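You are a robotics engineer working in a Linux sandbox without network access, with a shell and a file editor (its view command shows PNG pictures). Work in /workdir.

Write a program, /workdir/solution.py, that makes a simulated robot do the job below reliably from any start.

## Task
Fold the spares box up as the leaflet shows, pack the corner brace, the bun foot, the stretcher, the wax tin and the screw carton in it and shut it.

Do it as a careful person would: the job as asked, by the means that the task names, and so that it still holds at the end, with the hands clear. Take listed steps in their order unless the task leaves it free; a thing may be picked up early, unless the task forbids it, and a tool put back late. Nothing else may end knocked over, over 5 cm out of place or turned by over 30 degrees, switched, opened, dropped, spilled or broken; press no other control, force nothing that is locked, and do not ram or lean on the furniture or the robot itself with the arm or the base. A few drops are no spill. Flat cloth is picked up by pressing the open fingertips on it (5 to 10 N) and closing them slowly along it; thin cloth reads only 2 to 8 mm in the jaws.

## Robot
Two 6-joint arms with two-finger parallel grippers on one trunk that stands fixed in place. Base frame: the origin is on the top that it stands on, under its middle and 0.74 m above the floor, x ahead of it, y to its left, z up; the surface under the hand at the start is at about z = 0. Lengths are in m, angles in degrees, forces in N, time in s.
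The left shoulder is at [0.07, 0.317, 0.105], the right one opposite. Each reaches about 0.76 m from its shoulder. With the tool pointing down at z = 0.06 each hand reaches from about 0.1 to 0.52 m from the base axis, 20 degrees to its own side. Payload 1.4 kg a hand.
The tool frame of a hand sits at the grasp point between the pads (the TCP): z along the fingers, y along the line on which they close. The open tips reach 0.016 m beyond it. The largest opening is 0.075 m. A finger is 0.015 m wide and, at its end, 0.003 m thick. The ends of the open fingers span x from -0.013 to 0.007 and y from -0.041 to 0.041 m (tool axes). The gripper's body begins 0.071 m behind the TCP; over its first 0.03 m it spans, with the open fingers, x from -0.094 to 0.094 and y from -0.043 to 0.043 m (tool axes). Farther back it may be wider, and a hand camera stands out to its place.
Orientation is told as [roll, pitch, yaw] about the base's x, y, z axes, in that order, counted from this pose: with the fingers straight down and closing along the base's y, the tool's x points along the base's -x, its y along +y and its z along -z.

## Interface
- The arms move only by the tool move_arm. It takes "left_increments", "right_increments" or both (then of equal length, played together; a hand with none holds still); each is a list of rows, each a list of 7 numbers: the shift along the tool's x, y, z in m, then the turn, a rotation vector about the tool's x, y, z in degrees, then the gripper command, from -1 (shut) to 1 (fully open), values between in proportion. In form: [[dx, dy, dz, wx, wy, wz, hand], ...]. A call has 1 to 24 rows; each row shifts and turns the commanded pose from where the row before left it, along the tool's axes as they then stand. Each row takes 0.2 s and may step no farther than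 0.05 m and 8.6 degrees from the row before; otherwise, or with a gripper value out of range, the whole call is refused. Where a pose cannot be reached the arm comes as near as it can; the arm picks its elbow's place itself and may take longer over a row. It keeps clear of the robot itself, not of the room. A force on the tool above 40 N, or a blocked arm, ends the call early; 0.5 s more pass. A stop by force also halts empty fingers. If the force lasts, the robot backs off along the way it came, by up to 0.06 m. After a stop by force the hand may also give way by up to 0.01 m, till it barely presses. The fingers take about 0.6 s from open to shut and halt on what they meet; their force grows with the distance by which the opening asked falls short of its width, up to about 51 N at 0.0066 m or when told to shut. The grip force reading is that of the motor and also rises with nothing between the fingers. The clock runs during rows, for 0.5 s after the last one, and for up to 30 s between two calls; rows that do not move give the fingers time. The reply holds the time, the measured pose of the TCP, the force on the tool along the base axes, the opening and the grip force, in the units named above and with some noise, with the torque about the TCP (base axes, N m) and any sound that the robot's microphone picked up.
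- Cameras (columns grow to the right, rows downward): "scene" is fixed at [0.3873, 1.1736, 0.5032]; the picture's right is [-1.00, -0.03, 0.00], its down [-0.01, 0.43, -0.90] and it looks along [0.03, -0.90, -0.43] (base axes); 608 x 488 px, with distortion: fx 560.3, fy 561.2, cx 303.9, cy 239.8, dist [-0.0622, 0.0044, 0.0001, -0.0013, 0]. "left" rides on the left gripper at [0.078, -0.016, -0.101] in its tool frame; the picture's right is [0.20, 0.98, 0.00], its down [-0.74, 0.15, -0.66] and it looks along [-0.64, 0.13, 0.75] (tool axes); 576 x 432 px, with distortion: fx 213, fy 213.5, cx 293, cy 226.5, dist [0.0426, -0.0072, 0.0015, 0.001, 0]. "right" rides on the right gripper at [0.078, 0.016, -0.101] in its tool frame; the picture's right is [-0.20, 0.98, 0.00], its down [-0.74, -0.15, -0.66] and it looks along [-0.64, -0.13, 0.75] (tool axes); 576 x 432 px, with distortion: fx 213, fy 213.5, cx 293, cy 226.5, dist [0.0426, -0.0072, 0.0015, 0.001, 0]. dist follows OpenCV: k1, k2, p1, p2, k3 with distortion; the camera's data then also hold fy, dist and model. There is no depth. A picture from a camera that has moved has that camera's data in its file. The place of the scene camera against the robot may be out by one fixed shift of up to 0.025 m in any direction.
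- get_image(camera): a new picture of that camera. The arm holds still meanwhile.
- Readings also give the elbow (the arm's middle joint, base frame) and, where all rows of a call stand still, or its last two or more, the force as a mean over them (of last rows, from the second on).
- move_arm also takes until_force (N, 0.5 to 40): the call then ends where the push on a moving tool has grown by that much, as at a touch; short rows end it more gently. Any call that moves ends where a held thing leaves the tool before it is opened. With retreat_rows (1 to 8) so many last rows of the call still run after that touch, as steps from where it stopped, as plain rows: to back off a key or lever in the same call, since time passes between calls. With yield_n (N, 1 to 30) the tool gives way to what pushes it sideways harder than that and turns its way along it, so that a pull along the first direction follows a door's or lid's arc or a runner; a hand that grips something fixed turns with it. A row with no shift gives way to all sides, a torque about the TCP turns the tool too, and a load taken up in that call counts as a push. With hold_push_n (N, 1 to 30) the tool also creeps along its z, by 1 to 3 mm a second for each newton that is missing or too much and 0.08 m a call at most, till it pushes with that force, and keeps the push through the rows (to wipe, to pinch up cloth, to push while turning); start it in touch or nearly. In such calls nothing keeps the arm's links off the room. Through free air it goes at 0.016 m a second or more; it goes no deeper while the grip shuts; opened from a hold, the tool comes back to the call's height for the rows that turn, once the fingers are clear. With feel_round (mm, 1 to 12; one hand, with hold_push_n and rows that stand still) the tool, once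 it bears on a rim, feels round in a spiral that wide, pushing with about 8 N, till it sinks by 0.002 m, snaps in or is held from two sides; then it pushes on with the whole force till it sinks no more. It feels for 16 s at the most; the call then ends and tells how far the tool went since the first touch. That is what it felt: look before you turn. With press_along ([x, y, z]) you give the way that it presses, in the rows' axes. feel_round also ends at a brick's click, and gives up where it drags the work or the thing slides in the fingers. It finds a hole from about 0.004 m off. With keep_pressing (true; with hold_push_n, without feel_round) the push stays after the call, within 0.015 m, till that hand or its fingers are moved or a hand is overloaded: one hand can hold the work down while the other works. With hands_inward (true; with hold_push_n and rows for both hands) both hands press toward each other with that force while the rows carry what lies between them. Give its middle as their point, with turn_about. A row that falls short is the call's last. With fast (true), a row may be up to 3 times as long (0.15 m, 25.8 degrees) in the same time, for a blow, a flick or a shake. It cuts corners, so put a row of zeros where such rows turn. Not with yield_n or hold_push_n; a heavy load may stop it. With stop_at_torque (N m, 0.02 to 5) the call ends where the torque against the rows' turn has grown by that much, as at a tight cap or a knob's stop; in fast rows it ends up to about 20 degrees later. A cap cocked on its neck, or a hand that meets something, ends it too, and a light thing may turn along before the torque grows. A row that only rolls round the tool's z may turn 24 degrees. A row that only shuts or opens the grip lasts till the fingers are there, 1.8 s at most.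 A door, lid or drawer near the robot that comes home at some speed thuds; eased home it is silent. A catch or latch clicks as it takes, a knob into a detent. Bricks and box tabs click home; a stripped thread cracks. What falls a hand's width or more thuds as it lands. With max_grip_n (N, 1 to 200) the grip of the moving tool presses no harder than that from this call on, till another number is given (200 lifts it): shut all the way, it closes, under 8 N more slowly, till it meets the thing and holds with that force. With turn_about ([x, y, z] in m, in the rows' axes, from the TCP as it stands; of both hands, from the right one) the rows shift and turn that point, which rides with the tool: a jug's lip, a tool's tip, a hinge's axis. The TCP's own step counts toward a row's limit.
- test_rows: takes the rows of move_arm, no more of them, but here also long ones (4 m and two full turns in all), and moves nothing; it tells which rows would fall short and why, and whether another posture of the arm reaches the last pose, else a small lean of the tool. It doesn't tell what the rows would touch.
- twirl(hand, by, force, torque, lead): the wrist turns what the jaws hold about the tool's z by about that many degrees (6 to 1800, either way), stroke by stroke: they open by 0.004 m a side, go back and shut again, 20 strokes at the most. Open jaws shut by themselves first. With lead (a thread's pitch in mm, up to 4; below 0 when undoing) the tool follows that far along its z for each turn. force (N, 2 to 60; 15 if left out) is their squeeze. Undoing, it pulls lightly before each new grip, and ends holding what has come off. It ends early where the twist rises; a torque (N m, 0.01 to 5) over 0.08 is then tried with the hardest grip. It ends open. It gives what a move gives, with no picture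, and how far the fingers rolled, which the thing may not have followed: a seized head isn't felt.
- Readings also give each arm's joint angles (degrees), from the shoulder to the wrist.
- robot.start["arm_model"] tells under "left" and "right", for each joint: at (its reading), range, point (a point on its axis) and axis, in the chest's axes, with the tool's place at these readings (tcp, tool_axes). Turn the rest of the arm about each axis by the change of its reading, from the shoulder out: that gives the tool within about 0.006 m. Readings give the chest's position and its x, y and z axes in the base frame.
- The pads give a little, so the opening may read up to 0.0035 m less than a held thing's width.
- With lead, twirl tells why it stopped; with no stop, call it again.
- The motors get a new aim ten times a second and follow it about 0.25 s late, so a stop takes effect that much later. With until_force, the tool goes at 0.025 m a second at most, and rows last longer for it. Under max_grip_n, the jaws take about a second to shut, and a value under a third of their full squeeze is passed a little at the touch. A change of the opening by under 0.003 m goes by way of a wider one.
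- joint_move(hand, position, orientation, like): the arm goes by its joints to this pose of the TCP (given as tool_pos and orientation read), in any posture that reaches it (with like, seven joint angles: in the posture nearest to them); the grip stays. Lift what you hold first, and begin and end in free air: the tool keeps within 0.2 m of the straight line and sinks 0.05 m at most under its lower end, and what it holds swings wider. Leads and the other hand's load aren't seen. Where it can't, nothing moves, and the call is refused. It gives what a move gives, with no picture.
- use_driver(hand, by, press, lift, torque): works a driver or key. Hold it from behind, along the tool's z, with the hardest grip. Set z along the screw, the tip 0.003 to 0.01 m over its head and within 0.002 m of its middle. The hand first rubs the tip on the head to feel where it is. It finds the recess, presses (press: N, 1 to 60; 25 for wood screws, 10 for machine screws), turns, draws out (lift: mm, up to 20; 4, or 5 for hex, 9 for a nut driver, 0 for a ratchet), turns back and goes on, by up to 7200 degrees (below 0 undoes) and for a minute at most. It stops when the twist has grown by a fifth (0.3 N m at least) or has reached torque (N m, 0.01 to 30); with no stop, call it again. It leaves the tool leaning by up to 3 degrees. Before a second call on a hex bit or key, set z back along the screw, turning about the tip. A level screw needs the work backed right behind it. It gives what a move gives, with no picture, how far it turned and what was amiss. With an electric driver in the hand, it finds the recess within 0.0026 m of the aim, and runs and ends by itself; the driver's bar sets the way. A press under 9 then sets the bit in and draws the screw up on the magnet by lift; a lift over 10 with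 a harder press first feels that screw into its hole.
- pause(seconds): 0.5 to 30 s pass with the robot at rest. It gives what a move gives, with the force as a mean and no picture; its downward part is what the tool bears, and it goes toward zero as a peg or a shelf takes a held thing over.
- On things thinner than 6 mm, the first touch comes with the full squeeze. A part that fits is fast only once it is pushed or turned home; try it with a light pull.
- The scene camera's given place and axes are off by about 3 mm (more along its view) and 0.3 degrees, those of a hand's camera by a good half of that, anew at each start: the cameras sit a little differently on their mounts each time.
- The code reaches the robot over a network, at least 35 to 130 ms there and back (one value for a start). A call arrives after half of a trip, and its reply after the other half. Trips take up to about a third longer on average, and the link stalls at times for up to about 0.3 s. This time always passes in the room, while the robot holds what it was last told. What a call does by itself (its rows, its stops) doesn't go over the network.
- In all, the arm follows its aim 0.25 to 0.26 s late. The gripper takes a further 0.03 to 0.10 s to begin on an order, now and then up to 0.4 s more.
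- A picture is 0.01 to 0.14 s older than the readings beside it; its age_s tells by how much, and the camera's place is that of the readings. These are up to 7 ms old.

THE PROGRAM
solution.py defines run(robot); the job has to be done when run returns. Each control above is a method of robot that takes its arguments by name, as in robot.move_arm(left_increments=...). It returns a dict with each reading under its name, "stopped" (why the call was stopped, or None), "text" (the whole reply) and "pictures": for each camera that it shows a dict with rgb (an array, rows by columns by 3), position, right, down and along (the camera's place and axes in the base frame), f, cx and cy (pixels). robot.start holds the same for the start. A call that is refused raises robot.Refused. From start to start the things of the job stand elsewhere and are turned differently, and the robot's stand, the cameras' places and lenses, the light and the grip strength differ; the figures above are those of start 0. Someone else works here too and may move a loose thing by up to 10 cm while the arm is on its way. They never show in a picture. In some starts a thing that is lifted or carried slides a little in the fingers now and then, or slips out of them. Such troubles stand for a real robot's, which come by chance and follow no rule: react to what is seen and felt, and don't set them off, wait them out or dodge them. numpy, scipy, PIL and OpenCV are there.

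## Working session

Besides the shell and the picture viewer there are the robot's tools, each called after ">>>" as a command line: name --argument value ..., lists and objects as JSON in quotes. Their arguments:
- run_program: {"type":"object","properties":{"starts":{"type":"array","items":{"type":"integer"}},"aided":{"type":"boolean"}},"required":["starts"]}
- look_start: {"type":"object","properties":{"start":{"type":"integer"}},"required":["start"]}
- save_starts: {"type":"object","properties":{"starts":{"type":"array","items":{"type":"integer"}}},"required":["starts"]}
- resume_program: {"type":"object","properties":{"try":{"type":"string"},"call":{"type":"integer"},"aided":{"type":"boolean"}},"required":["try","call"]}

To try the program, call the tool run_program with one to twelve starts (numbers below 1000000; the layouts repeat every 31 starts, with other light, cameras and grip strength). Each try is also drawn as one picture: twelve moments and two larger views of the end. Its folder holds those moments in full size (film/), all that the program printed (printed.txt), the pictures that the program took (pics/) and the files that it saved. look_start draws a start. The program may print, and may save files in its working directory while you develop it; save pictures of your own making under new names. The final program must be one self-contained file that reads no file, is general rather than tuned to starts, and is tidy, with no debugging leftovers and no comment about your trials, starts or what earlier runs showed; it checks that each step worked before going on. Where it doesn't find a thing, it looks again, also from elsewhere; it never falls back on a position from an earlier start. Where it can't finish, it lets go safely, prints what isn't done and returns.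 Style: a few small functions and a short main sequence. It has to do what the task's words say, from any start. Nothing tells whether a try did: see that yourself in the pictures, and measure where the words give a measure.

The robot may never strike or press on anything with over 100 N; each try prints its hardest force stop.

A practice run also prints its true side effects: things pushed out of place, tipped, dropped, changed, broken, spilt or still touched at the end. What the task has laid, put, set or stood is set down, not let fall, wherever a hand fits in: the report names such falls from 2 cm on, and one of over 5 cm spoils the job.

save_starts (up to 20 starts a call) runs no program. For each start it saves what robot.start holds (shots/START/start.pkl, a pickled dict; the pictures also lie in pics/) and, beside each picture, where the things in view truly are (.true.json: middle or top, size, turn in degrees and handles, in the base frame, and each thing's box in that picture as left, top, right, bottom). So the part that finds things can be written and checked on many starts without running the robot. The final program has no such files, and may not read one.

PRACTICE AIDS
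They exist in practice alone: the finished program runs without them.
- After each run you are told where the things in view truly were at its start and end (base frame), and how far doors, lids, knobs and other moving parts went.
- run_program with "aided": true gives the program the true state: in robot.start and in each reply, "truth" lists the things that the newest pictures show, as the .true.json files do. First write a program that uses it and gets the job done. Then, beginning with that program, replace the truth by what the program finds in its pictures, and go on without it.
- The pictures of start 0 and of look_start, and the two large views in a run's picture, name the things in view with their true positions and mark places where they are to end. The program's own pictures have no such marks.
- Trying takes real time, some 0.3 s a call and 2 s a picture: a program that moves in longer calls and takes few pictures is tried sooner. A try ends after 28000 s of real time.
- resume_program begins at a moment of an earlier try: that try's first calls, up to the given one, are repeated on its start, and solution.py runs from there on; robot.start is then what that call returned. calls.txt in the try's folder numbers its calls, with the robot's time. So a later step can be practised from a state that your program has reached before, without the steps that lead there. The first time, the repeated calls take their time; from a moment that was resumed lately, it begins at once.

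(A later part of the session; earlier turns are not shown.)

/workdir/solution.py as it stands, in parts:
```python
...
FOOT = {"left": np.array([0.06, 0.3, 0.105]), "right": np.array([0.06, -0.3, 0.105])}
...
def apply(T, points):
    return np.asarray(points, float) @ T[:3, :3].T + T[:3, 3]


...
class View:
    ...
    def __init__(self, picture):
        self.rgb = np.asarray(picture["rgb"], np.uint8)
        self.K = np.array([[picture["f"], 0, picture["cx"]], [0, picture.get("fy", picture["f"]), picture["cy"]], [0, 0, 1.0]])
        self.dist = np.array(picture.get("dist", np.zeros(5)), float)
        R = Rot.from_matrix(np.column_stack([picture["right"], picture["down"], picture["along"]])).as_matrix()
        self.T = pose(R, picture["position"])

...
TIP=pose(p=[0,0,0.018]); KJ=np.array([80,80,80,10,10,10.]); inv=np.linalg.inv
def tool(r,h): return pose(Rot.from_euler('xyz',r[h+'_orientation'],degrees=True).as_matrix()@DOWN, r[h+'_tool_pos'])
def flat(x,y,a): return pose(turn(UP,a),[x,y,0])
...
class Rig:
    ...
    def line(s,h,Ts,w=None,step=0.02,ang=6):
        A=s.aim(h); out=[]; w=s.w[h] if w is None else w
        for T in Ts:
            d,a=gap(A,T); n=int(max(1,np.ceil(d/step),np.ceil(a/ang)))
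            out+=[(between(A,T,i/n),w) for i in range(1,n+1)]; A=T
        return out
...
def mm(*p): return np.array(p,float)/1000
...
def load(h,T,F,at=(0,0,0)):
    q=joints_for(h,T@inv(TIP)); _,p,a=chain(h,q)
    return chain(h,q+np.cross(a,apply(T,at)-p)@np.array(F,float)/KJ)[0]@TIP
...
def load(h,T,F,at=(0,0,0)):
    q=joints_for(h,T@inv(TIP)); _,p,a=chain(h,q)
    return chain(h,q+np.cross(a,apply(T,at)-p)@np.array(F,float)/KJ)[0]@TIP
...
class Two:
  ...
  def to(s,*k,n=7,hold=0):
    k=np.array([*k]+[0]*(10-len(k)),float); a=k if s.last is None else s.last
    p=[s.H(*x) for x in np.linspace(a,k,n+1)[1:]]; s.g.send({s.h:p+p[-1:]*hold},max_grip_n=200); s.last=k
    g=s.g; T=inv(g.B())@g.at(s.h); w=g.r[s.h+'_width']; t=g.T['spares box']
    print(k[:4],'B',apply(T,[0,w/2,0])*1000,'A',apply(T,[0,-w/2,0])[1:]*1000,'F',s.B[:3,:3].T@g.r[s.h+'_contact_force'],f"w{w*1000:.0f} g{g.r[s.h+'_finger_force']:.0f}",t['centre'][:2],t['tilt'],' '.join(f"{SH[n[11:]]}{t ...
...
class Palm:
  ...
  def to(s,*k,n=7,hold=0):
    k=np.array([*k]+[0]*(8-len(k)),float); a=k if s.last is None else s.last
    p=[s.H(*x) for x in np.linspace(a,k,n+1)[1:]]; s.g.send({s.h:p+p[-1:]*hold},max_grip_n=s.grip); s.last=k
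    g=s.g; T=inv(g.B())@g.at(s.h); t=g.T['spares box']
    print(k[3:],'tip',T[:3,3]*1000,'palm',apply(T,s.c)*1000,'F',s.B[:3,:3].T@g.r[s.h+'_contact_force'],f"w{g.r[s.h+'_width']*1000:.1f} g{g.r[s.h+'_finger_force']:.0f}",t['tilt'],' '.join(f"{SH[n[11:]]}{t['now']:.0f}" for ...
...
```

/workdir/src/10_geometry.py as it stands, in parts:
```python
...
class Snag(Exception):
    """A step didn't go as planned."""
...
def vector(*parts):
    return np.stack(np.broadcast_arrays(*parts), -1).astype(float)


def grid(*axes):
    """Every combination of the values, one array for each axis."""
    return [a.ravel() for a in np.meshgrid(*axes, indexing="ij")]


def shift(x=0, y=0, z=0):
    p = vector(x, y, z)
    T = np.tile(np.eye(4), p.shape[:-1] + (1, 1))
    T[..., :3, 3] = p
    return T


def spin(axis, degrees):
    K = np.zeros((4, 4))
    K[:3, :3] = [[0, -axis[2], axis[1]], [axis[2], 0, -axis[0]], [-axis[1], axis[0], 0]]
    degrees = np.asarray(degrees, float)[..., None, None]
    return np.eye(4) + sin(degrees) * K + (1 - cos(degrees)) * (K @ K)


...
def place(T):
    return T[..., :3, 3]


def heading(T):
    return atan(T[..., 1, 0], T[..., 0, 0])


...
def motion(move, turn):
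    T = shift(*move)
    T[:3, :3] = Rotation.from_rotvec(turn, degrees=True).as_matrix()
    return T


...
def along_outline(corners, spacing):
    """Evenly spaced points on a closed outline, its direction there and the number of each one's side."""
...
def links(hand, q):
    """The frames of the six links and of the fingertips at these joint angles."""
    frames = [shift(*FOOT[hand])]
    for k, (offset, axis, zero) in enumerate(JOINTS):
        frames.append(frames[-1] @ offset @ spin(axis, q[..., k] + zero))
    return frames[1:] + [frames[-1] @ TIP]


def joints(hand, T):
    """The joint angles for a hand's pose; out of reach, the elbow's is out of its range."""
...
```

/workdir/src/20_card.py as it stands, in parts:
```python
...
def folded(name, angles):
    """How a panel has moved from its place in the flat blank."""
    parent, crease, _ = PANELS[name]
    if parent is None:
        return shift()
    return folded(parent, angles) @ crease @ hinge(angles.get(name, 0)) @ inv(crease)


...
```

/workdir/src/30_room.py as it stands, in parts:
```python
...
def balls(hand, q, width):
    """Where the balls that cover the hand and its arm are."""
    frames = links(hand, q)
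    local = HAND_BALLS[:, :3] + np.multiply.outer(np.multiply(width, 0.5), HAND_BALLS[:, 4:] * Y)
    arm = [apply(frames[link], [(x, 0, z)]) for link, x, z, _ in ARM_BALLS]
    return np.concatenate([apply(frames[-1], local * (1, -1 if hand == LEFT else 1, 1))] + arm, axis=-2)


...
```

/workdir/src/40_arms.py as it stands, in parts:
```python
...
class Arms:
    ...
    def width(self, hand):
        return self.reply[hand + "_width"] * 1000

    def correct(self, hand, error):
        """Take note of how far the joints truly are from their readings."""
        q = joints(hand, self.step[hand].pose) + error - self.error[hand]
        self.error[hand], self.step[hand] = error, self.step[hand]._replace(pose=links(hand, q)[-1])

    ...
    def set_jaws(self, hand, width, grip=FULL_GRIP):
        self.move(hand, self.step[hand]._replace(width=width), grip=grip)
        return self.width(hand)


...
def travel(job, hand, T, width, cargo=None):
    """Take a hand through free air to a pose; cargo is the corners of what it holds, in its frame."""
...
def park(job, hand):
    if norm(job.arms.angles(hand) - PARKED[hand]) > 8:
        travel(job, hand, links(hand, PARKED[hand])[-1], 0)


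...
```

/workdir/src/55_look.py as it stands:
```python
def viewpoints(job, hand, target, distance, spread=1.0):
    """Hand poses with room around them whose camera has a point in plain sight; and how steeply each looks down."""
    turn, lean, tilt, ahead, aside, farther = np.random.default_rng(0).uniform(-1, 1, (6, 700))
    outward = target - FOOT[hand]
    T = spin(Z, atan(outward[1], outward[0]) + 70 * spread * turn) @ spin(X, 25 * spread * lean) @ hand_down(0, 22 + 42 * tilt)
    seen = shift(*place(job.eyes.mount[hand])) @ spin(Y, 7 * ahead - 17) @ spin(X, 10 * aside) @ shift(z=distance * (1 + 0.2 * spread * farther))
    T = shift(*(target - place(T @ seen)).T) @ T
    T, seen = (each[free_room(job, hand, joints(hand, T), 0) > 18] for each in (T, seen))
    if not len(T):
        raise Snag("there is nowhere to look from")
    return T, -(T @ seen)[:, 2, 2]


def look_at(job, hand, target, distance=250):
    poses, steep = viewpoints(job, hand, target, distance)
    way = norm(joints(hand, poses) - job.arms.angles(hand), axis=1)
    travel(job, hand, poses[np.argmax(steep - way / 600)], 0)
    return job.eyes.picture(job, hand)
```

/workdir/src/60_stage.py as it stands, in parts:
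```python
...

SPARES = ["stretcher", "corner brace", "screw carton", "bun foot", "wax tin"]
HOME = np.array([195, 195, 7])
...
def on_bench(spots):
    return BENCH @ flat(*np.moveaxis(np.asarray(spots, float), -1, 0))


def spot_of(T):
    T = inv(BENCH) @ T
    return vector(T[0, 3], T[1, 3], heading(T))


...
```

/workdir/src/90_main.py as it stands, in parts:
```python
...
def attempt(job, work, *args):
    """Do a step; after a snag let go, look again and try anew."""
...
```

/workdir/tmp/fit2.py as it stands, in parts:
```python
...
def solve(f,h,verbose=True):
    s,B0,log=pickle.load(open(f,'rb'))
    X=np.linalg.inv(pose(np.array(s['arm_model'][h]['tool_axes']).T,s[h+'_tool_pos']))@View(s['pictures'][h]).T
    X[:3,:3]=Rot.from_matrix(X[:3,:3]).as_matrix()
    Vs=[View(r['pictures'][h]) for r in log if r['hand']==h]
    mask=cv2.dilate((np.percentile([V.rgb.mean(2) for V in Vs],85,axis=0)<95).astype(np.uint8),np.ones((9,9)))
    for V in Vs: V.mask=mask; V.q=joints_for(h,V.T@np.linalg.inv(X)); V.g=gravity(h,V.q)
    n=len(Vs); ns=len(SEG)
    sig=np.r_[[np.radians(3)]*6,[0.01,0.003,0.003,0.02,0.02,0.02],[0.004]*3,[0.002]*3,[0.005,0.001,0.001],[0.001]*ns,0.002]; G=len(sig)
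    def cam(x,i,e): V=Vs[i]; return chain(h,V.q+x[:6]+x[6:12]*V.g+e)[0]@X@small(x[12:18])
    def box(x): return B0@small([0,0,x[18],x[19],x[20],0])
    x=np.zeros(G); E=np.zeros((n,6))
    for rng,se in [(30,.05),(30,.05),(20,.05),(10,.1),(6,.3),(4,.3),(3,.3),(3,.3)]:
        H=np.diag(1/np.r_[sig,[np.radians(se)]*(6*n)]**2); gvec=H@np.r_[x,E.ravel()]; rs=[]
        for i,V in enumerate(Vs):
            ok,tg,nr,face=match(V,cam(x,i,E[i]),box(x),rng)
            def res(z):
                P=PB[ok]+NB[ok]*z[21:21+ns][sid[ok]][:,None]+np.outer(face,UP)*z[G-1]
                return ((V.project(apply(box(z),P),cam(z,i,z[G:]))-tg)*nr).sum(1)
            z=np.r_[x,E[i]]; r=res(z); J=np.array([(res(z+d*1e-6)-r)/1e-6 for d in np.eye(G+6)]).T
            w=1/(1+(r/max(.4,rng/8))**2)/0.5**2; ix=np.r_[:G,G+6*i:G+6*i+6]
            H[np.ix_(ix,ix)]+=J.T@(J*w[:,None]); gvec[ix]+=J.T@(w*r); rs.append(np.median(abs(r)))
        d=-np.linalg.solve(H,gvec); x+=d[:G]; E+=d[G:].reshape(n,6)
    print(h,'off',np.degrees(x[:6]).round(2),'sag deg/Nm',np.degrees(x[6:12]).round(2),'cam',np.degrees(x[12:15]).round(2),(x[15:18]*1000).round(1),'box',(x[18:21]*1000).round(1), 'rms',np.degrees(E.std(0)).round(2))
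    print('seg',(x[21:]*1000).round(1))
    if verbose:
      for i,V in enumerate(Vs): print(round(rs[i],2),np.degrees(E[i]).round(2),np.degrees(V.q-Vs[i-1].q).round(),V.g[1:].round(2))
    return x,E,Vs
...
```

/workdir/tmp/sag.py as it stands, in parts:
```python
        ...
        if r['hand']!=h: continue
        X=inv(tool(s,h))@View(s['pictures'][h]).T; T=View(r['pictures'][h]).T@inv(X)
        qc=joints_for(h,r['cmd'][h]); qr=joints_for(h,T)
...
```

```bash
cd /workdir; cat > src/50_see.py <<'E'
# ---------------------------------------------------------------- pictures

def ramp(value, low, high):
    return np.clip((value - low) / (high - low), 0, 1)


# How much a pixel has each colour, from how much lighter, redder and yellower than the bench it is.
COLOURS = {"card": lambda light, red, yellow: ramp(red + yellow, 0.08, 0.34) * ramp(np.abs(red - 0.66 * yellow), 0.14, 0.08),
           "wood": lambda light, red, yellow: ramp(red - 0.66 * yellow, 0.04, 0.13) * ramp(red, 0.08, 0.2),
           "yellow": lambda light, red, yellow: ramp(yellow - 1.5 * red, 0.1, 0.3) * ramp(red - 0.09 * yellow, -0.01, 0.02),
           "green": lambda light, red, yellow: ramp(yellow - 1.5 * red, 0.15, 0.45) * ramp(red - 0.09 * yellow, 0.02, -0.01),
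           "paper": lambda light, red, yellow: ramp(light, 0.2, 0.45) * ramp(red + yellow, 0.25, 0.15),
           "carton": lambda light, red, yellow: np.maximum(COLOURS["paper"](light + 0.1, red, yellow), ramp(red + yellow, -0.1, -0.3))}


class View:
    """A picture, with its lens, its camera's pose and the part of it that the robot hides."""

    def __init__(self, picture, camera):
        self.camera, self.dist = camera, np.array(picture.get("dist", np.zeros(5)), float)
        self.lens = np.array([[picture["f"], 0, picture["cx"]], [0, picture.get("fy", picture["f"]), picture["cy"]], [0, 0, 1.0]])
        self.pose = shift(*np.multiply(picture["position"], 1000))
        self.pose[:3, :3] = Rotation.from_matrix(np.column_stack([picture[k] for k in ("right", "down", "along")])).as_matrix()
        r, g, b = cv2.split(np.log(cv2.GaussianBlur(np.asarray(picture["rgb"], np.float32), (0, 0), 0.7) + 8))
        self.tones = np.array([g, r - g, g - b])
        self.shown = np.ones(g.shape, np.float32)

    def project(self, points, pose=None):
        """The pixels of points, far outside the picture where the lens can't see them; and pixels to a mm there."""
        pose = self.pose if pose is None else pose
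        seen = (points - place(pose)) @ pose[:3, :3]
        depth = np.maximum(seen[..., 2], norm(seen[..., :2], axis=-1) / 4 + 0.1)
        x, y = seen[..., 0] / depth, seen[..., 1] / depth
        k1, k2, p1, p2, k3 = self.dist
        r2 = np.minimum(x * x + y * y, 3.2)
        scale = 1 + r2 * (k1 + r2 * (k2 + r2 * k3))
        u, v = x * scale + 2 * p1 * x * y + p2 * (r2 + 2 * x * x), y * scale + p1 * (r2 + 2 * y * y) + 2 * p2 * x * y
        return vector(u, v) * self.lens.diagonal()[:2] + self.lens[:2, 2], self.lens[0, 0] / depth

    def on_level(self, pixels, z):
        """The points at height z that these pixels show."""
        x, y = cv2.undistortPoints(np.reshape(pixels, (-1, 1, 2)).astype(float), self.lens, self.dist)[:, 0].T
        rays = vector(x, y, 1) @ self.pose[:3, :3].T
        return place(self.pose) + rays * (z - self.pose[2, 3]) / np.minimum(rays[:, 2:], -1e-3)

    def blot(self, mask, corners):
        """Clear the part of a mask that a convex body covers."""
        hull = cv2.convexHull(self.project(corners)[0].round().astype(np.int32))
        cv2.fillConvexPoly(mask, hull, 0)

    def colour(self, name):
        return COLOURS[name](*self.tones).astype(np.float32)


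def sample(image, pixels):
    rows = pixels.reshape(-1, pixels.shape[-2], 2).astype(np.float32)
    return cv2.remap(image, rows, None, cv2.INTER_LINEAR).reshape(pixels.shape[:-1])


class Eyes:
    """Takes pictures, and knows how the cameras sit and how they show the grey of the bench."""

    def __init__(self, robot):
        self.robot, self.grey, self.given = robot, {}, {}
        for hand in FOOT:
            tool = shift(*np.multiply(robot.start[hand + "_tool_pos"], 1000))
            tool[:3, :3] = Rotation.from_matrix(np.transpose(robot.start["arm_model"][hand]["tool_axes"])).as_matrix()
            self.given[hand] = TCP @ inv(tool) @ View(robot.start["pictures"][hand], hand).pose
        self.mount = dict(self.given)

    def picture(self, job, camera):
        view = View(self.robot.get_image(camera=camera)["pictures"][camera], camera)
        if camera in FOOT:
            view.joints = joints(camera, view.pose @ inv(self.given[camera]))
            view.pose = links(camera, view.joints + job.arms.error[camera])[-1] @ self.mount[camera]
        for hand in FOOT:
            self.hide_arm(view, hand, job.arms.angles(hand), job.arms.width(hand))
        self.balance(view)
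        return view

    def hide_arm(self, view, hand, q, width):
        own = len(HAND_BALLS) + 2 if hand == view.camera else 0
        centres = np.vstack([balls(hand, q, width)[own:], FOOT[hand] + np.outer((30, 90, 150), Z)])
        pixels, scales = view.project(centres)
        for pixel, radius in zip(pixels.astype(int).tolist(), scales * (np.r_[RADII[own:], 45, 45, 45] + 8)):
            cv2.circle(view.shown, pixel, int(min(radius, 250)), 0, -1)
        if own:
            T = view.pose @ inv(self.mount[hand])
            finger = np.vstack([vector(*grid((8, -8), (-1.5, 5), 2)), vector(*grid((9, -72), (-3, 29), -74))]) + Y * width / 2
            for part in (finger, finger * (1, -1, 1), vector(*grid((9, -96), np.array([1, -1]) * max(52, width / 2 + 30), (-72, -150)))):
                view.blot(view.shown, apply(T, part))

    def balance(self, view):
        """Make the picture's tones relative to the bench's."""
        pixels = view.project(apply(BENCH, vector(*grid(np.arange(0, 360, 12), np.arange(-550, 650, 12), 0))))[0]
        tones = np.array([sample(tone, pixels) for tone in view.tones]).T
        grey = (sample(view.shown, pixels) == 1) & (np.abs(tones[:, 1:].sum(1)) < 0.2) & (tones[:, 0] > 4.2)
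        known = self.grey.setdefault(view.camera, [])
        if grey.sum() > 60:
            known.append(np.median(tones[grey], axis=0))
        view.tones -= np.median(known or [(4.7, 0, 0)], axis=0).astype(np.float32)[:, None, None]


def search(score, guesses, reaches, arm):
    """The best of the guesses (x, y, heading), refined at ever shorter reach, and its score; arm is the thing's radius."""
    random = np.random.default_rng(0)
    for reach in reaches:
        scores = np.concatenate([score(flat(*guesses[k:k + 1000].T), reach) for k in range(0, len(guesses), 1000)])
        best = guesses[np.argsort(-scores)[:8]]
        guesses = np.vstack([best, best.repeat(25, 0) + random.normal(size=(200, 3)) * reach * (0.6, 0.6, 35 / arm)])
    return flat(*best[0]), scores.max()


def guesses_near(T, distance, turn, count=200):
    spread = np.random.default_rng(1).uniform(-1, 1, (count, 3)) * (distance, distance, turn)
    return vector(T[0, 3], T[1, 3], heading(T)) + np.vstack([np.zeros(3), spread])


# ---------------------------------------------------------------- finding the box

def depth_inside(name, points):
    """How far points of the flat blank lie inside a panel's outline."""
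    corners = PANELS[name].corners
    inward = np.cross(Z, np.roll(corners, -1, 0) - corners)
    inward /= norm(inward, axis=1)[:, None]
    return (points @ inward.T - dot(corners, inward)).min(-1)


def panel_edges(name):
    """Points on a panel's free edges and on its own crease, the way along them, and which are on the crease."""
    points, along, side = along_outline(PANELS[name].corners, 6)
    crease = (side == len(PANELS[name].corners) - 1) & (name != "floor")
    joined = np.max([depth_inside(other, points + np.cross(along, Z) * 0.3) for other in PANELS], axis=0) > 0
    return [each[crease | ~joined] for each in (points + Z * CARD / 2, along, crease)]


EDGES = {name: panel_edges(name) for name in PANELS}


def box_edges(angles):
    """Points on the box's edges, points a mm along them and points a mm outside; and which of them make a line."""
    points, sharp = [], []
    shape = np.broadcast(0, *angles.values()).shape
    for name, (on, along, crease) in EDGES.items():
        T = np.broadcast_to(folded(name, angles), shape + (4, 4))
        points.append([apply(T, on + offset) for offset in (0, along, np.cross(along, Z))])
        sharp.append(~crease | (np.broadcast_to(angles.get(name, 0), shape)[..., None] > 40))
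    return *np.concatenate(points, axis=-2), np.concatenate(sharp, axis=-1)


def unhidden(points, eye, angles):
    """Which points no panel hides from the eye, all in the box's frame."""
    clear = True
    for name in PANELS:
        T = shift(z=-CARD / 2) @ inv(folded(name, angles))
        a, b = apply(T, points), apply(T, [eye])
        part = a[..., 2] / (a[..., 2] - b[..., 2] + 1e-9)
        clear = clear & ~((part > 0.02) & (part < 1) & (depth_inside(name, a + (b - a) * part[..., None]) > -1.5))
    return clear


def across(view, on, along, outside, pose=None):
    """Pixels of points on edges, the outward way across the edges in the picture, and pixels to a mm."""
    pixels, scale = view.project(on, pose)
    way = (view.project(along, pose)[0] - pixels)[..., ::-1] * (1, -1)
    way /= norm(way, axis=-1, keepdims=True) + 1e-9
    return pixels, way * np.sign(dot(view.project(outside, pose)[0] - pixels, way))[..., None], scale


def edge_match(view, box, angles, thin=1):
    """A function that tells, for poses of the box, how well each of its edge points shows, and if it should."""
    *points, sharp = box_edges(angles)
    sharp = (sharp & unhidden(points[0], place(inv(box) @ view.pose), angles))[..., ::thin]
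    card = view.colour("card")

    def match(boxes, reach):
        pixels, way, scale = across(view, *(apply(boxes, each[..., ::thin, :]) for each in points))
        way = way * np.maximum(reach * scale, 1.3)[..., None]
        (card_in, light_in, shown_in), (card_out, light_out, shown_out) = (
            [sample(image, side) for image in (card, view.tones[0], view.shown)] for side in (pixels - way, pixels + way))
        shading = card_in * card_out * ramp(np.abs(light_in - light_out), 0.03, 0.3) * (reach < 6)
        shown = sharp * shown_in * shown_out
        return (card_in - card_out + 0.7 * shading) * shown, shown

    return match


def fit_box(views, box, angles, guesses, reaches):
    """The pose of the box, and the share of its edges that show where they should."""
    matches = [edge_match(view, box, angles, 1 + len(guesses) // 2000) for view in views]
    box, _ = search(lambda boxes, reach: sum(match(boxes, reach)[0].sum(-1) for match in matches), guesses, reaches, 170)
    found, shown = np.sum([np.sum(match(box, 3), axis=1) for match in matches], axis=0)
    return box, found / (shown + 10)


def fit_angle(view, box, angles, name):
    """The angle of a crease."""
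    trials = np.arange(-4, 125, 0.5)
    match = edge_match(view, box, {**angles, name: trials})
    scores = sum((found - 0.1 * shown).sum(-1) for found, shown in (match(box, 1.5), match(box, 3)))
    return trials[np.argmax(np.convolve(np.pad(scores, 2, "edge"), np.ones(5), "valid"))]


def flat_outline():
    """Points on the top edge of the flat blank where it borders on the bench, as box_edges gives them."""
    on, along, outside, sharp = box_edges({})
    free = sharp & (np.max([depth_inside(name, on + 7 * (outside - on)) for name in PANELS], axis=0) < -3)
    free &= ~((on[:, 1] > 190) & (np.abs(np.abs(on[:, 0]) - 56) < 20))  # the tabs
    return np.array([on, along, outside])[:, free]


def find_outline(view, pose, outline, reach):
    """The points of the blank's outline that show within reach pixels of their place, their pixels and the way across."""
    pixels, way, _ = across(view, *outline, pose)
    steps = np.arange(-reach - 2, reach + 2.1, 0.5)
    lines = pixels[:, None] + way[:, None] * steps[:, None]
    profile = sample(view.colour("card") if reach > 4 else view.tones.sum(0), lines)
    drop = profile[:, :-4] - profile[:, 4:]
    peak = np.maximum(drop - 0.7 * drop.max(1, keepdims=True), 0) * (np.abs(np.arange(drop.shape[1]) - drop.argmax(1)[:, None]) < 4)
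    offset = peak @ steps[2:-2] / (peak.sum(1) + 1e-9)
    good = (drop.max(1) > 0.12) & (np.abs(offset) < reach) & (sample(view.shown, lines).min(1) == 1)
    return good, (pixels + way * offset[:, None])[good], way[good]


def calibrate(job, views):
    """Fit the joints' errors, the cameras' mounts and the blank's pose to its outline; the miss in pixels."""
    eyes, box, outline = job.eyes, job.scene.box, flat_outline()
    doubt = np.r_[30, 30, 5, [0.7, 0.7, 0.7, 2, 2, 4, 1.5, 1.5, 1.5, 0.2, 0.2, 0.2] * 2, np.ones(6 * len(views))]
    found = np.zeros(len(doubt))

    def poses(view, x):
        camera = links(view.camera, view.joints + x[3:9] + x[15:])[-1] @ eyes.given[view.camera] @ motion(x[9:12], x[12:15])
        return camera, box @ flat(*x[:3])

    for reach in (32, 32, 20, 10, 6, 4, 3, 3):
        doubt[27:] = 0.15 if reach < 10 else 0.03
        stiff, misses = np.diag(doubt ** -2.0), []
        pull = stiff @ found
        for k, view in enumerate(views):
            part = np.r_[:3, np.arange(3, 15) + 12 * (view.camera == RIGHT), 27 + 6 * k:33 + 6 * k]
            camera, blank_pose = poses(view, found[part])
            facing_away = dot(outline[2] - outline[0], place(inv(blank_pose) @ camera) - outline[0]) < 0
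            points = outline + np.outer(facing_away, Z) * CARD / 2
            good, pixels, way = find_outline(view, camera, apply(blank_pose, points), reach)
            miss = np.array([dot(view.project(apply(B, points[0, good]), C)[0] - pixels, way)
                             for C, B in (poses(view, x) for x in found[part] + 1e-4 * np.eye(22, 21, -1))])
            slope, weight = (miss[1:] - miss[0]) / 1e-4, 4 / (1 + (miss[0] / max(0.4, reach / 8)) ** 2)
            stiff[np.ix_(part, part)] += slope * weight @ slope.T
            pull[part] += slope * weight @ miss[0]
            misses += [np.median(np.abs(miss[0])) if good.sum() > 20 else reach]
        found -= np.linalg.solve(stiff, pull)
    if np.percentile(misses, 75) > 0.7:
        raise Snag("the blank's outline doesn't fit the pictures")
    job.scene.box = box @ flat(*found[:3])
    for hand, x in zip(FOOT, found[3:27].reshape(2, 12)):
        job.arms.correct(hand, x[:6])
        eyes.mount[hand] = eyes.given[hand] @ motion(x[6:9], x[9:])
    for view, play in zip(views, found[27:].reshape(-1, 6)):
        view.pose = links(view.camera, view.joints + job.arms.error[view.camera] + play)[-1] @ eyes.mount[view.camera]


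# ---------------------------------------------------------------- finding the other things

def looks(name):
    """A thing's colour and the corners of the part of it that has that colour."""
    if name == "leaflet":
        return "paper", apply(spin(X, LEAFLET_SLOPE), vector(*grid((-0.5, 0.5), (0, 1), 0)) * LEAFLET)
    colour, size, _, corners = SOLIDS[name]
    if colour in ("carton", "yellow"):
        corners = corners[corners[:, 2] == size[2]]
    return colour, corners * ((0.85, 0.95, 1) if name == "stretcher" else 1)


def silhouette_match(view, colour, shown, corners, reach):
    """For convex bodies, how much more of a colour lies just inside their outline than outside, and how much shows."""
    pixels, scale = view.project(corners)
    ways = vector(cos(np.arange(0, 360, 15)), sin(np.arange(0, 360, 15)))
    hull = np.take_along_axis(pixels, np.argmax(pixels @ ways.T, axis=1)[..., None], axis=1)
    sides = np.roll(hull, -1, 1) - hull
    length = norm(sides, axis=-1) + 1e-6
    out = sides[..., ::-1] * (1, -1) / length[..., None] * np.maximum(reach * scale.mean(1), 1.2)[:, None, None]
    found = visible = 0
    for part in (0.1, 0.3, 0.5, 0.7, 0.9):
        inner, outer = hull + part * sides - out, hull + part * sides + out
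        weight = sample(shown, inner) * sample(shown, outer) * length / length.sum(1, keepdims=True) / 5
        found, visible = found + dot(sample(colour, inner) - sample(colour, outer), weight), visible + weight.sum(1)
    return np.array([found, visible])


def blob_guesses(view, colour, level):
    """A guess at every heading for each patch of a colour on the bench."""
    _, _, stats, centres = cv2.connectedComponentsWithStats(cv2.morphologyEx(np.uint8(colour > 0.5), cv2.MORPH_CLOSE, np.ones((3, 3))))
    points = view.on_level(centres, level)
    across_bench = apply(inv(BENCH), points)[:, 0]
    area = stats[:, cv2.CC_STAT_AREA] / view.project(points)[1] ** 2
    points = points[(area > 250) & (area < 15000) & (across_bench > -30) & (across_bench < BENCH_DEPTH) & (norm(points, axis=1) < 1150)]
    return [guesses_near(shift(*point), 22, 180, 400) for point in points]


def fit_thing(scene, name, views, guesses=None, reaches=(7, 5, 3, 2, 1.2, 1)):
    """The pose of a thing that fits the pictures best, and how well (0 to 1)."""
    colour_name, corners = looks(name)
    images = []
    for view in views:
        shown = view.shown.copy()
        for other, T in scene.places.items():
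            if other != name and looks(other)[0] in ("paper", colour_name):
                view.blot(shown, apply(T, looks(other)[1]))
        images.append((view, view.colour(colour_name), shown))
    if guesses is None:
        guesses = [each for view, colour, shown in images for each in blob_guesses(view, colour * shown, corners[:, 2].mean())]
        if not guesses:
            return None, 0
        guesses = np.vstack(guesses)[::1 + len(guesses) // 15]

    def score(poses, reach):
        found, visible = sum(silhouette_match(*each, apply(poses, corners), reach) for each in images)
        return found / np.maximum(visible + 0.1, 0.8)

    T, _ = search(score, guesses, reaches, norm(corners[:, :2], axis=1).max())
    return T, score(T[None], max(3, reaches[-1]))[0]


E
cat >> src/55_look.py <<'E'
def look_all_round(job, hand, target, count):
    """Pictures of a point from postures as different as can be."""
    poses, steep = viewpoints(job, hand, target, 290, 1.3)
    poses = poses[steep > min(0.6, np.median(steep))]
    q = joints(hand, poses) / (15, 15, 20, 25, 20, 45)
    chosen = [int(np.argmin(norm(joints(hand, poses) - job.arms.angles(hand), axis=1)))]
    while len(chosen) < count:
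        chosen.append(int(np.argmax(norm(q[:, None] - q[chosen], axis=-1).min(1))))
    views = []
    while chosen:
        here = chosen.pop(0)
        travel(job, hand, poses[here], 0)
        job.arms.set_jaws(hand, 0)
        views.append(job.eyes.picture(job, hand))
        chosen.sort(key=lambda k: norm(q[k] - q[here]))
    return views


def survey(job):
    """Find the blank and the leaflet, learn the arms' errors from the blank, and find the loose things."""
    scene = job.scene
    overview = job.eyes.picture(job, "scene")
    scene.places["leaflet"], _ = fit_thing(scene, "leaflet", [overview], guesses_near(on_bench((400, 200, -90)), 220, 30, 20000), (16, 12, 8, 5, 4))
    scene.box, _ = fit_box([overview], on_bench(HOME), {}, guesses_near(on_bench(HOME), 200, 90, 9000), (25, 18, 12, 8, 5, 3))
    views = []
    for hand, target in ((LEFT, shift(0, -50)), (RIGHT, shift(0, -190))):
        park(job, OTHER[hand])
        views += look_all_round(job, hand, place(scene.box @ target), 10)
    calibrate(job, views)
    scene.places["leaflet"], _ = fit_thing(scene, "leaflet", views, guesses_near(scene.places["leaflet"], 30, 4), (16, 10, 6, 4, 3))
    for name in ("tape measure", "wax tin", "screw carton", "stretcher", "bun foot", "corner brace"):
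        hunt(job, name, views)


def hunt(job, name, views):
    """Find a thing in these pictures, or else look for it all over the bench."""
    spots = [(RIGHT, 380, -200), (RIGHT, 520, -150), (RIGHT, 380, -400), (RIGHT, 230, -150),
             (LEFT, 150, 480), (LEFT, 400, 500), (LEFT, 200, 680), (LEFT, 200, 230), (LEFT, 200, 0)]
    if SOLIDS[name].colour == "wood":
        spots = spots[4:] + spots[:4]
    while True:
        T, score = fit_thing(job.scene, name, views[::-1][:24])
        if score > SEEN:
            job.scene.places[name] = T
            return
        if not spots:
            raise Snag(f"the {name} is nowhere to be seen")
        hand, *spot = spots.pop(0)
        park(job, OTHER[hand])
        views.append(look_at(job, hand, place(on_bench((*spot, 0))), 300))


def check_spare(job, hand, name):
    """Look whether a spare is still where it was, and just where."""
    T, score = fit_thing(job.scene, name, [job.eyes.picture(job, hand)], guesses_near(job.scene.places[name], 8, 8), (4, 2, 1.2, 1))
    if score < 0.25:
        raise Snag(f"the {name} has moved")


def find_spare(job, name, hand):
    """Take a close look at a spare, wherever it has got to."""
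    places = job.scene.places
    for _ in range(3):
        before = places[name]
        view = look_at(job, hand, place(before), 200)
        T, score = fit_thing(job.scene, name, [view], guesses_near(before, 25, 180, 1500))
        if score > SEEN:
            places[name] = T
            return
        hunt(job, name, [view])
    raise Snag(f"the {name} can't be made out")


def check_box(job, hand):
    scene = job.scene
    box, score = fit_box([job.eyes.picture(job, hand)], scene.box, scene.angles, guesses_near(scene.box, 8, 2), (5, 3, 2, 1, 0.7))
    if score < 0.15:
        raise Snag("the box has moved")
    scene.box = box


def inspect(job, hand, crease=None):
    """Look at the box from above for its pose, and for the angle of a crease."""
    scene = job.scene
    target = folded(crease, scene.angles) @ PANELS[crease].crease if crease else shift(0, -40)
    view = look_at(job, hand, place(scene.box @ target) * 0.75 + place(scene.box @ shift(0, -80)) * 0.25, 220 if crease else 300)
    box, score = fit_box([view], scene.box, scene.angles, guesses_near(scene.box, 25, 6), (12, 8, 5, 3, 2, 1))
    if score < 0.3:
        box, score = fit_box([view], scene.box, scene.angles, guesses_near(scene.box, 130, 45, 5000), (25, 18, 12, 8, 5, 3, 2, 1))
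    if score < 0.3:
        raise Snag("the box can't be made out")
    scene.box = box
    if crease:
        scene.angles[crease] = fit_angle(view, box, scene.angles, crease)


def look_again(job):
    if job.arms.error[LEFT].any():
        park(job, RIGHT)
        inspect(job, LEFT)


E
sed -i '1i # ---------------------------------------------------------------- looking\n\nSEEN = 0.5\n\n' src/55_look.py
cat > tmp/debug.py <<'E'


# ---- development harness
import pickle,time,traceback,os,copy
np.set_printoptions(suppress=True,precision=0,linewidth=220)
TN={'left lid wing':'left wing','right lid wing':'right wing','lid flap':'flap'}
AB=lambda n:''.join(w[0] for w in n.split()).upper() if ' ' in n else n[:3].upper()
class Spy:
    def __init__(s,robot): s.robot=robot; s.start=robot.start; s.Refused=robot.Refused; s.truth={}; s.fresh={}; s.n=0; s.log=[]; s.note(robot.start)
    def note(s,r):
        if 'truth' in r: s.fresh={t['name']:t for t in r['truth']}; s.truth.update(s.fresh)
    def __getattr__(s,name):
        def call(**k):
            r=getattr(s.robot,name)(**k); s.n+=1; s.note(r); s.last=r
            ex=[l[:110] for l in r['text'].split('\n') if not l.startswith(('left_','right_','chest','time_s','stops so')) and 'allow a turn' not in l and 'held thing' not in l] if name!='get_image' else []
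            if ex: print(f'!{s.n}',ex)
            if name!='get_image':
                s.log.append((s.n,[f.name for f in traceback.extract_stack()[5:-1] if f.name not in('w','send','move','act','attempt')],{h:tuple(v) for h,v in JOB.arms.step.items()},{k:v for k,v in r.items() if k!='pictures'},[h[:-11] for h in k if 'incr' in h]))
            return r
        return call
    def pose(s,n): t=s.truth[n]; return flat(*np.multiply(t['centre'][:2],1000),t['yaw']+180*(n=='spares box'))
    def angles(s,fresh=False): return {TN.get(n[11:],n[11:]):t['now'] for n,t in (s.fresh if fresh else s.truth).items() if 'now' in t}
def wrap(n,f,where=None):
    g=getattr(where,n) if where else globals()[n]
    def w(*a,**k): r=g(*a,**k); o=f(r,*a); return r if o is None else o
    setattr(where,n,w) if where else globals().__setitem__(n,w)
def state(job):
    return copy.deepcopy(dict(arms={k:({h:tuple(s) for h,s in v.items()} if k=='step' else {a:b for a,b in v.items() if a!='pictures'} if k=='reply' else v) for k,v in vars(job.arms).items() if k!='robot'},scene=vars(job.scene),eyes={k:v for k,v in vars(job.eyes).items() if k not in('robot','views')},job={k:v for k,v in vars(job).items() if k not in('arms','scene','eyes')},truth=SPY.truth,fresh=SPY.fresh,n=SPY.n))
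def keep(view,eyes,job,camera):
    p=dict(SPY.last['pictures'][camera]); p['rgb']=cv2.imencode('.png',np.asarray(p['rgb'],np.uint8))[1]
    pickle.dump((camera,p,state(job),[f.name for f in traceback.extract_stack()[5:-2] if f.name!='w']),open('views.pkl','ab'))
wrap('picture',keep,Eyes)
def d_box(r,views,box,angles,*a):
    if 'spares box' in SPY.fresh and views[0].camera!='scene':
        e=inv(SPY.pose('spares box'))@r[0]; bad=norm(place(e))>6 or abs(heading(e))>2
        if bad or r[1]<.35: print(f'<box {SPY.n} err{place(e)[:2]} {heading(e):.1f} s{r[1]:.2f}>',end=' ')
        if CHEAT and (bad or r[1]<.3): return SPY.pose('spares box'),1
def d_angle(r,view,box,angles,name,*a):
    t=SPY.angles(1).get(name); print(f'{AB(name)}={r:.0f}/{t}',end=' ')
    if CHEAT and t is not None and abs(t-r)>2: return t
def d_thing(r,scene,name,views,*a):
    if name in SPY.truth and name!='leaflet' and (name in SPY.fresh or len(views)>1):
        e=inv(SPY.pose(name))@(r[0] if r[0] is not None else shift()); m=360 if 'brace' in name else 180; a=0 if SOLIDS[name].rounding else (heading(e)+m/2)%m-m/2; bad=norm(place(e)[:2])>5 or abs(a)>5
        if bad or r[1]<.55: print(f'<{name} {SPY.n} err{place(e)[:2]} {a:.0f} s{r[1]:.2f} t{SPY.truth[name]["tilt"]}>',end=' ')
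        if CHEAT and (bad or r[1]<.55): return SPY.pose(name),1
wrap('fit_box',d_box); wrap('fit_angle',d_angle); wrap('fit_thing',d_thing)
wrap('stage',lambda r,*a:print(str(r).replace(' ','').replace("'",''),end=' '))
wrap('carry_box',lambda r,j,s:print(f'CARRY{s}->{spot_of(j.scene.box)}',end=' '))
wrap('pick_up',lambda r,j,n,h,g:print(f'pick {AB(n)}:{h[0]} s{g.skew} l{g.lean} w{j.arms.width(h):.0f}',end=' '))
def run(robot):
    global SPY,JOB
    SPY=Spy(robot); first=0
    if RESUME:
        S=pickle.load(open(f'/workdir/runs/{RESUME[0]}/state{RESUME[1]}.pkl','rb')); first=RESUME[1]
        job=JOB=Job.__new__(Job); vars(job).update(S['job']); SPY.truth={**S['truth'],**SPY.truth}; SPY.n=S['n']
        for k,c in(('arms',Arms),('scene',Scene),('eyes',Eyes)):
            o=c.__new__(c); vars(o).update(S[k]); setattr(job,k,o)
        job.arms.robot=job.eyes.robot=SPY; job.arms.step={h:Step(*s) for h,s in job.arms.step.items()}
    else: job=JOB=Job(SPY)
    try:
        for k,st in list(enumerate(STEPS))[first:UNTIL]:
            pickle.dump(state(job),open(f'state{k}.pkl','wb')); print(f'|{k}@{SPY.n}',end=' ')
            attempt(job,*st[1:])
        pickle.dump(state(job),open(f'state{k+1}.pkl','wb')); print('DONE',SPY.n,job.arms.reply['time_s'],f'cpu{time.process_time():.0f}')
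    except Snag as e: print('FAILED',st[0],e)
    finally: pickle.dump((SPY.log,job.arms.error),open('log.pkl','wb'))
E
cat > b.sh <<'E'
# b.sh CHEAT UNTIL [RUN STEP] : development build;  b.sh final
if [ "$1" = final ]; then cat src/*.py > solution.py; exit; fi
cat src/*.py tmp/debug.py > solution.py
echo "CHEAT=$1; UNTIL=$2; RESUME=None" >> solution.py
if [ -n "$3" ]; then r=$(basename $(ls -d runs/$3*|head -1)); echo "RESUME=('$r',$4)" >> solution.py; python3 -c "import pickle; print('$r call',pickle.load(open('runs/$r/state$4.pkl','rb'))['n'])"; fi
E
sh b.sh 1 1; python3 -c "import runpy; runpy.run_path('solution.py')"
```

```text
(no output)
```

>>> run_program --starts '[0]' --aided true

```text
start 0: the program ran to its end; ended at 102 s after 66 calls; force stops 0; side effects: none; picture: runs/073_start0/film.png
truly, at the start (base frame, m): spares box middle [0.322, 0.347, 0.002], turned 147.0 degrees; corner brace middle [0.435, 0.632, 0.016], turned -178.0 degrees; spares box inside top [0.321, 0.346, 0.003], turned 147.0 degrees; bun foot middle [0.523, 0.565, 0.014], turned -6.0 degrees; stretcher middle [0.657, 0.497, 0.011], turned -155.0 degrees; wax tin middle [0.284, -0.018, 0.011], turned -149.0 degrees; screw carton middle [0.14, -0.204, 0.013], turned -78.0 degrees; spares box right front ear middle [0.275, 0.509, 0.002], turned to -0.0 degrees (shut 90.0, open 0.0); spares box right side middle [0.215, 0.417, 0.002], turned to 0.0 degrees (shut 90.0, open 0.0); spares box right back ear middle [0.156, 0.325, 0.002], turned to 0.0 degrees (shut 90.0, open 0.0); tape measure middle [0.198, -0.071, 0.019], turned -49.0 degrees; spares box front wall middle [0.382, 0.439, 0.002], turned to -0.0 degrees (shut 90.0, open 0.0); spares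 box wall top middle [0.397, 0.463, 0.002], turned to -0.0 degrees (shut 90.0, open 0.0); spares box inner wall middle [0.413, 0.487, 0.002], turned to -0.0 degrees (shut 90.0, open 0.0); spares box back wall middle [0.262, 0.255, 0.002], turned to -0.0 degrees (shut 90.0, open 0.0); spares box right lid wing middle [0.105, 0.229, 0.002], turned to 0.0 degrees (shut 90.0, open 0.0)
truly, at the end (base frame, m): spares box middle [0.322, 0.347, 0.002], turned 147.0 degrees; corner brace middle [0.435, 0.632, 0.016], turned -178.0 degrees; spares box inside top [0.321, 0.346, 0.003], turned 147.0 degrees; bun foot middle [0.523, 0.565, 0.014], turned -6.0 degrees; stretcher middle [0.657, 0.497, 0.011], turned -155.0 degrees; wax tin middle [0.284, -0.018, 0.011], turned -149.0 degrees; screw carton middle [0.14, -0.204, 0.013], turned -78.0 degrees; spares box lid flap middle [0.15, 0.084, 0.002], turned to 0.0 degrees (shut 90.0, open 0.0); spares box lid middle [0.205, 0.168, 0.002], turned to 0.0 degrees (shut 90.0, open 0.0); tape measure middle [0.198, -0.071, 0.019], turned -49.0 degrees; spares box right lid wing middle [0.105, 0.229, 0.002], turned to 0.0 degrees (shut 90.0, open 0.0); spares box left lid wing middle [0.3, 0.101, 0.002], turned to 0.0 degrees (shut 90.0, open 0.0); spares box back wall middle [0.262, 0.255, 0.002], turned to -0.0 degrees (shut 90.0, open 0.0); spares box right back ear middle [0.156, 0.325, 0.002], turned to 0.0 degrees (shut 90.0, open 0.0); spares box right front ear middle [0.275, 0.509, 0.002], turned to -0.0 degrees (shut 90.0, open 0.0); spares box left back ear middle [0.368, 0.186, 0.002], turned to 0.0 degrees (shut 90.0, open 0.0)
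truly, parts that move: spares box right front ear turns from 90 (shut) to 0 (open) degrees: -0 at the start, -0 to -0 on the way, -0 at the end; spares box right side turns from 90 (shut) to 0 (open) degrees: 0 at the start, 0 to 0 on the way, 0 at the end; spares box right back ear turns from 90 (shut) to 0 (open) degrees: 0 at the start, 0 to 0 on the way, 0 at the end; spares box front wall turns from 90 (shut) to 0 (open) degrees: -0 at the start, -0 to -0 on the way, -0 at the end; spares box wall top turns from 90 (shut) to 0 (open) degrees: -0 at the start, -0 to -0 on the way, -0 at the end; spares box inner wall turns from 90 (shut) to 0 (open) degrees: -0 at the start, -0 to -0 on the way, -0 at the end; spares box back wall turns from 90 (shut) to 0 (open) degrees: -0 at the start, -0 to -0 on the way, -0 at the end; spares box right lid wing turns from 90 (shut) to 0 (open) degrees: 0 at the start, 0 to 0 on the way, 0 at the end
|0@0 <tape measure 66 err[5. 5.] 7 s0.51 t0> <wax tin 66 err[-6.  1.] 0 s0.66 t0> <screw carton 66 err[-4. 10.] -4 s0.63 t0> <stretcher 66 err[-10.  -3.] 1 s0.63 t0> <bun foot 66 err[7. 8.] 0 s0.92 t0> <corner brace 66 err[-6. -6.] 0 s0.86 t0> DONE 66 102.1 cpu14
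```

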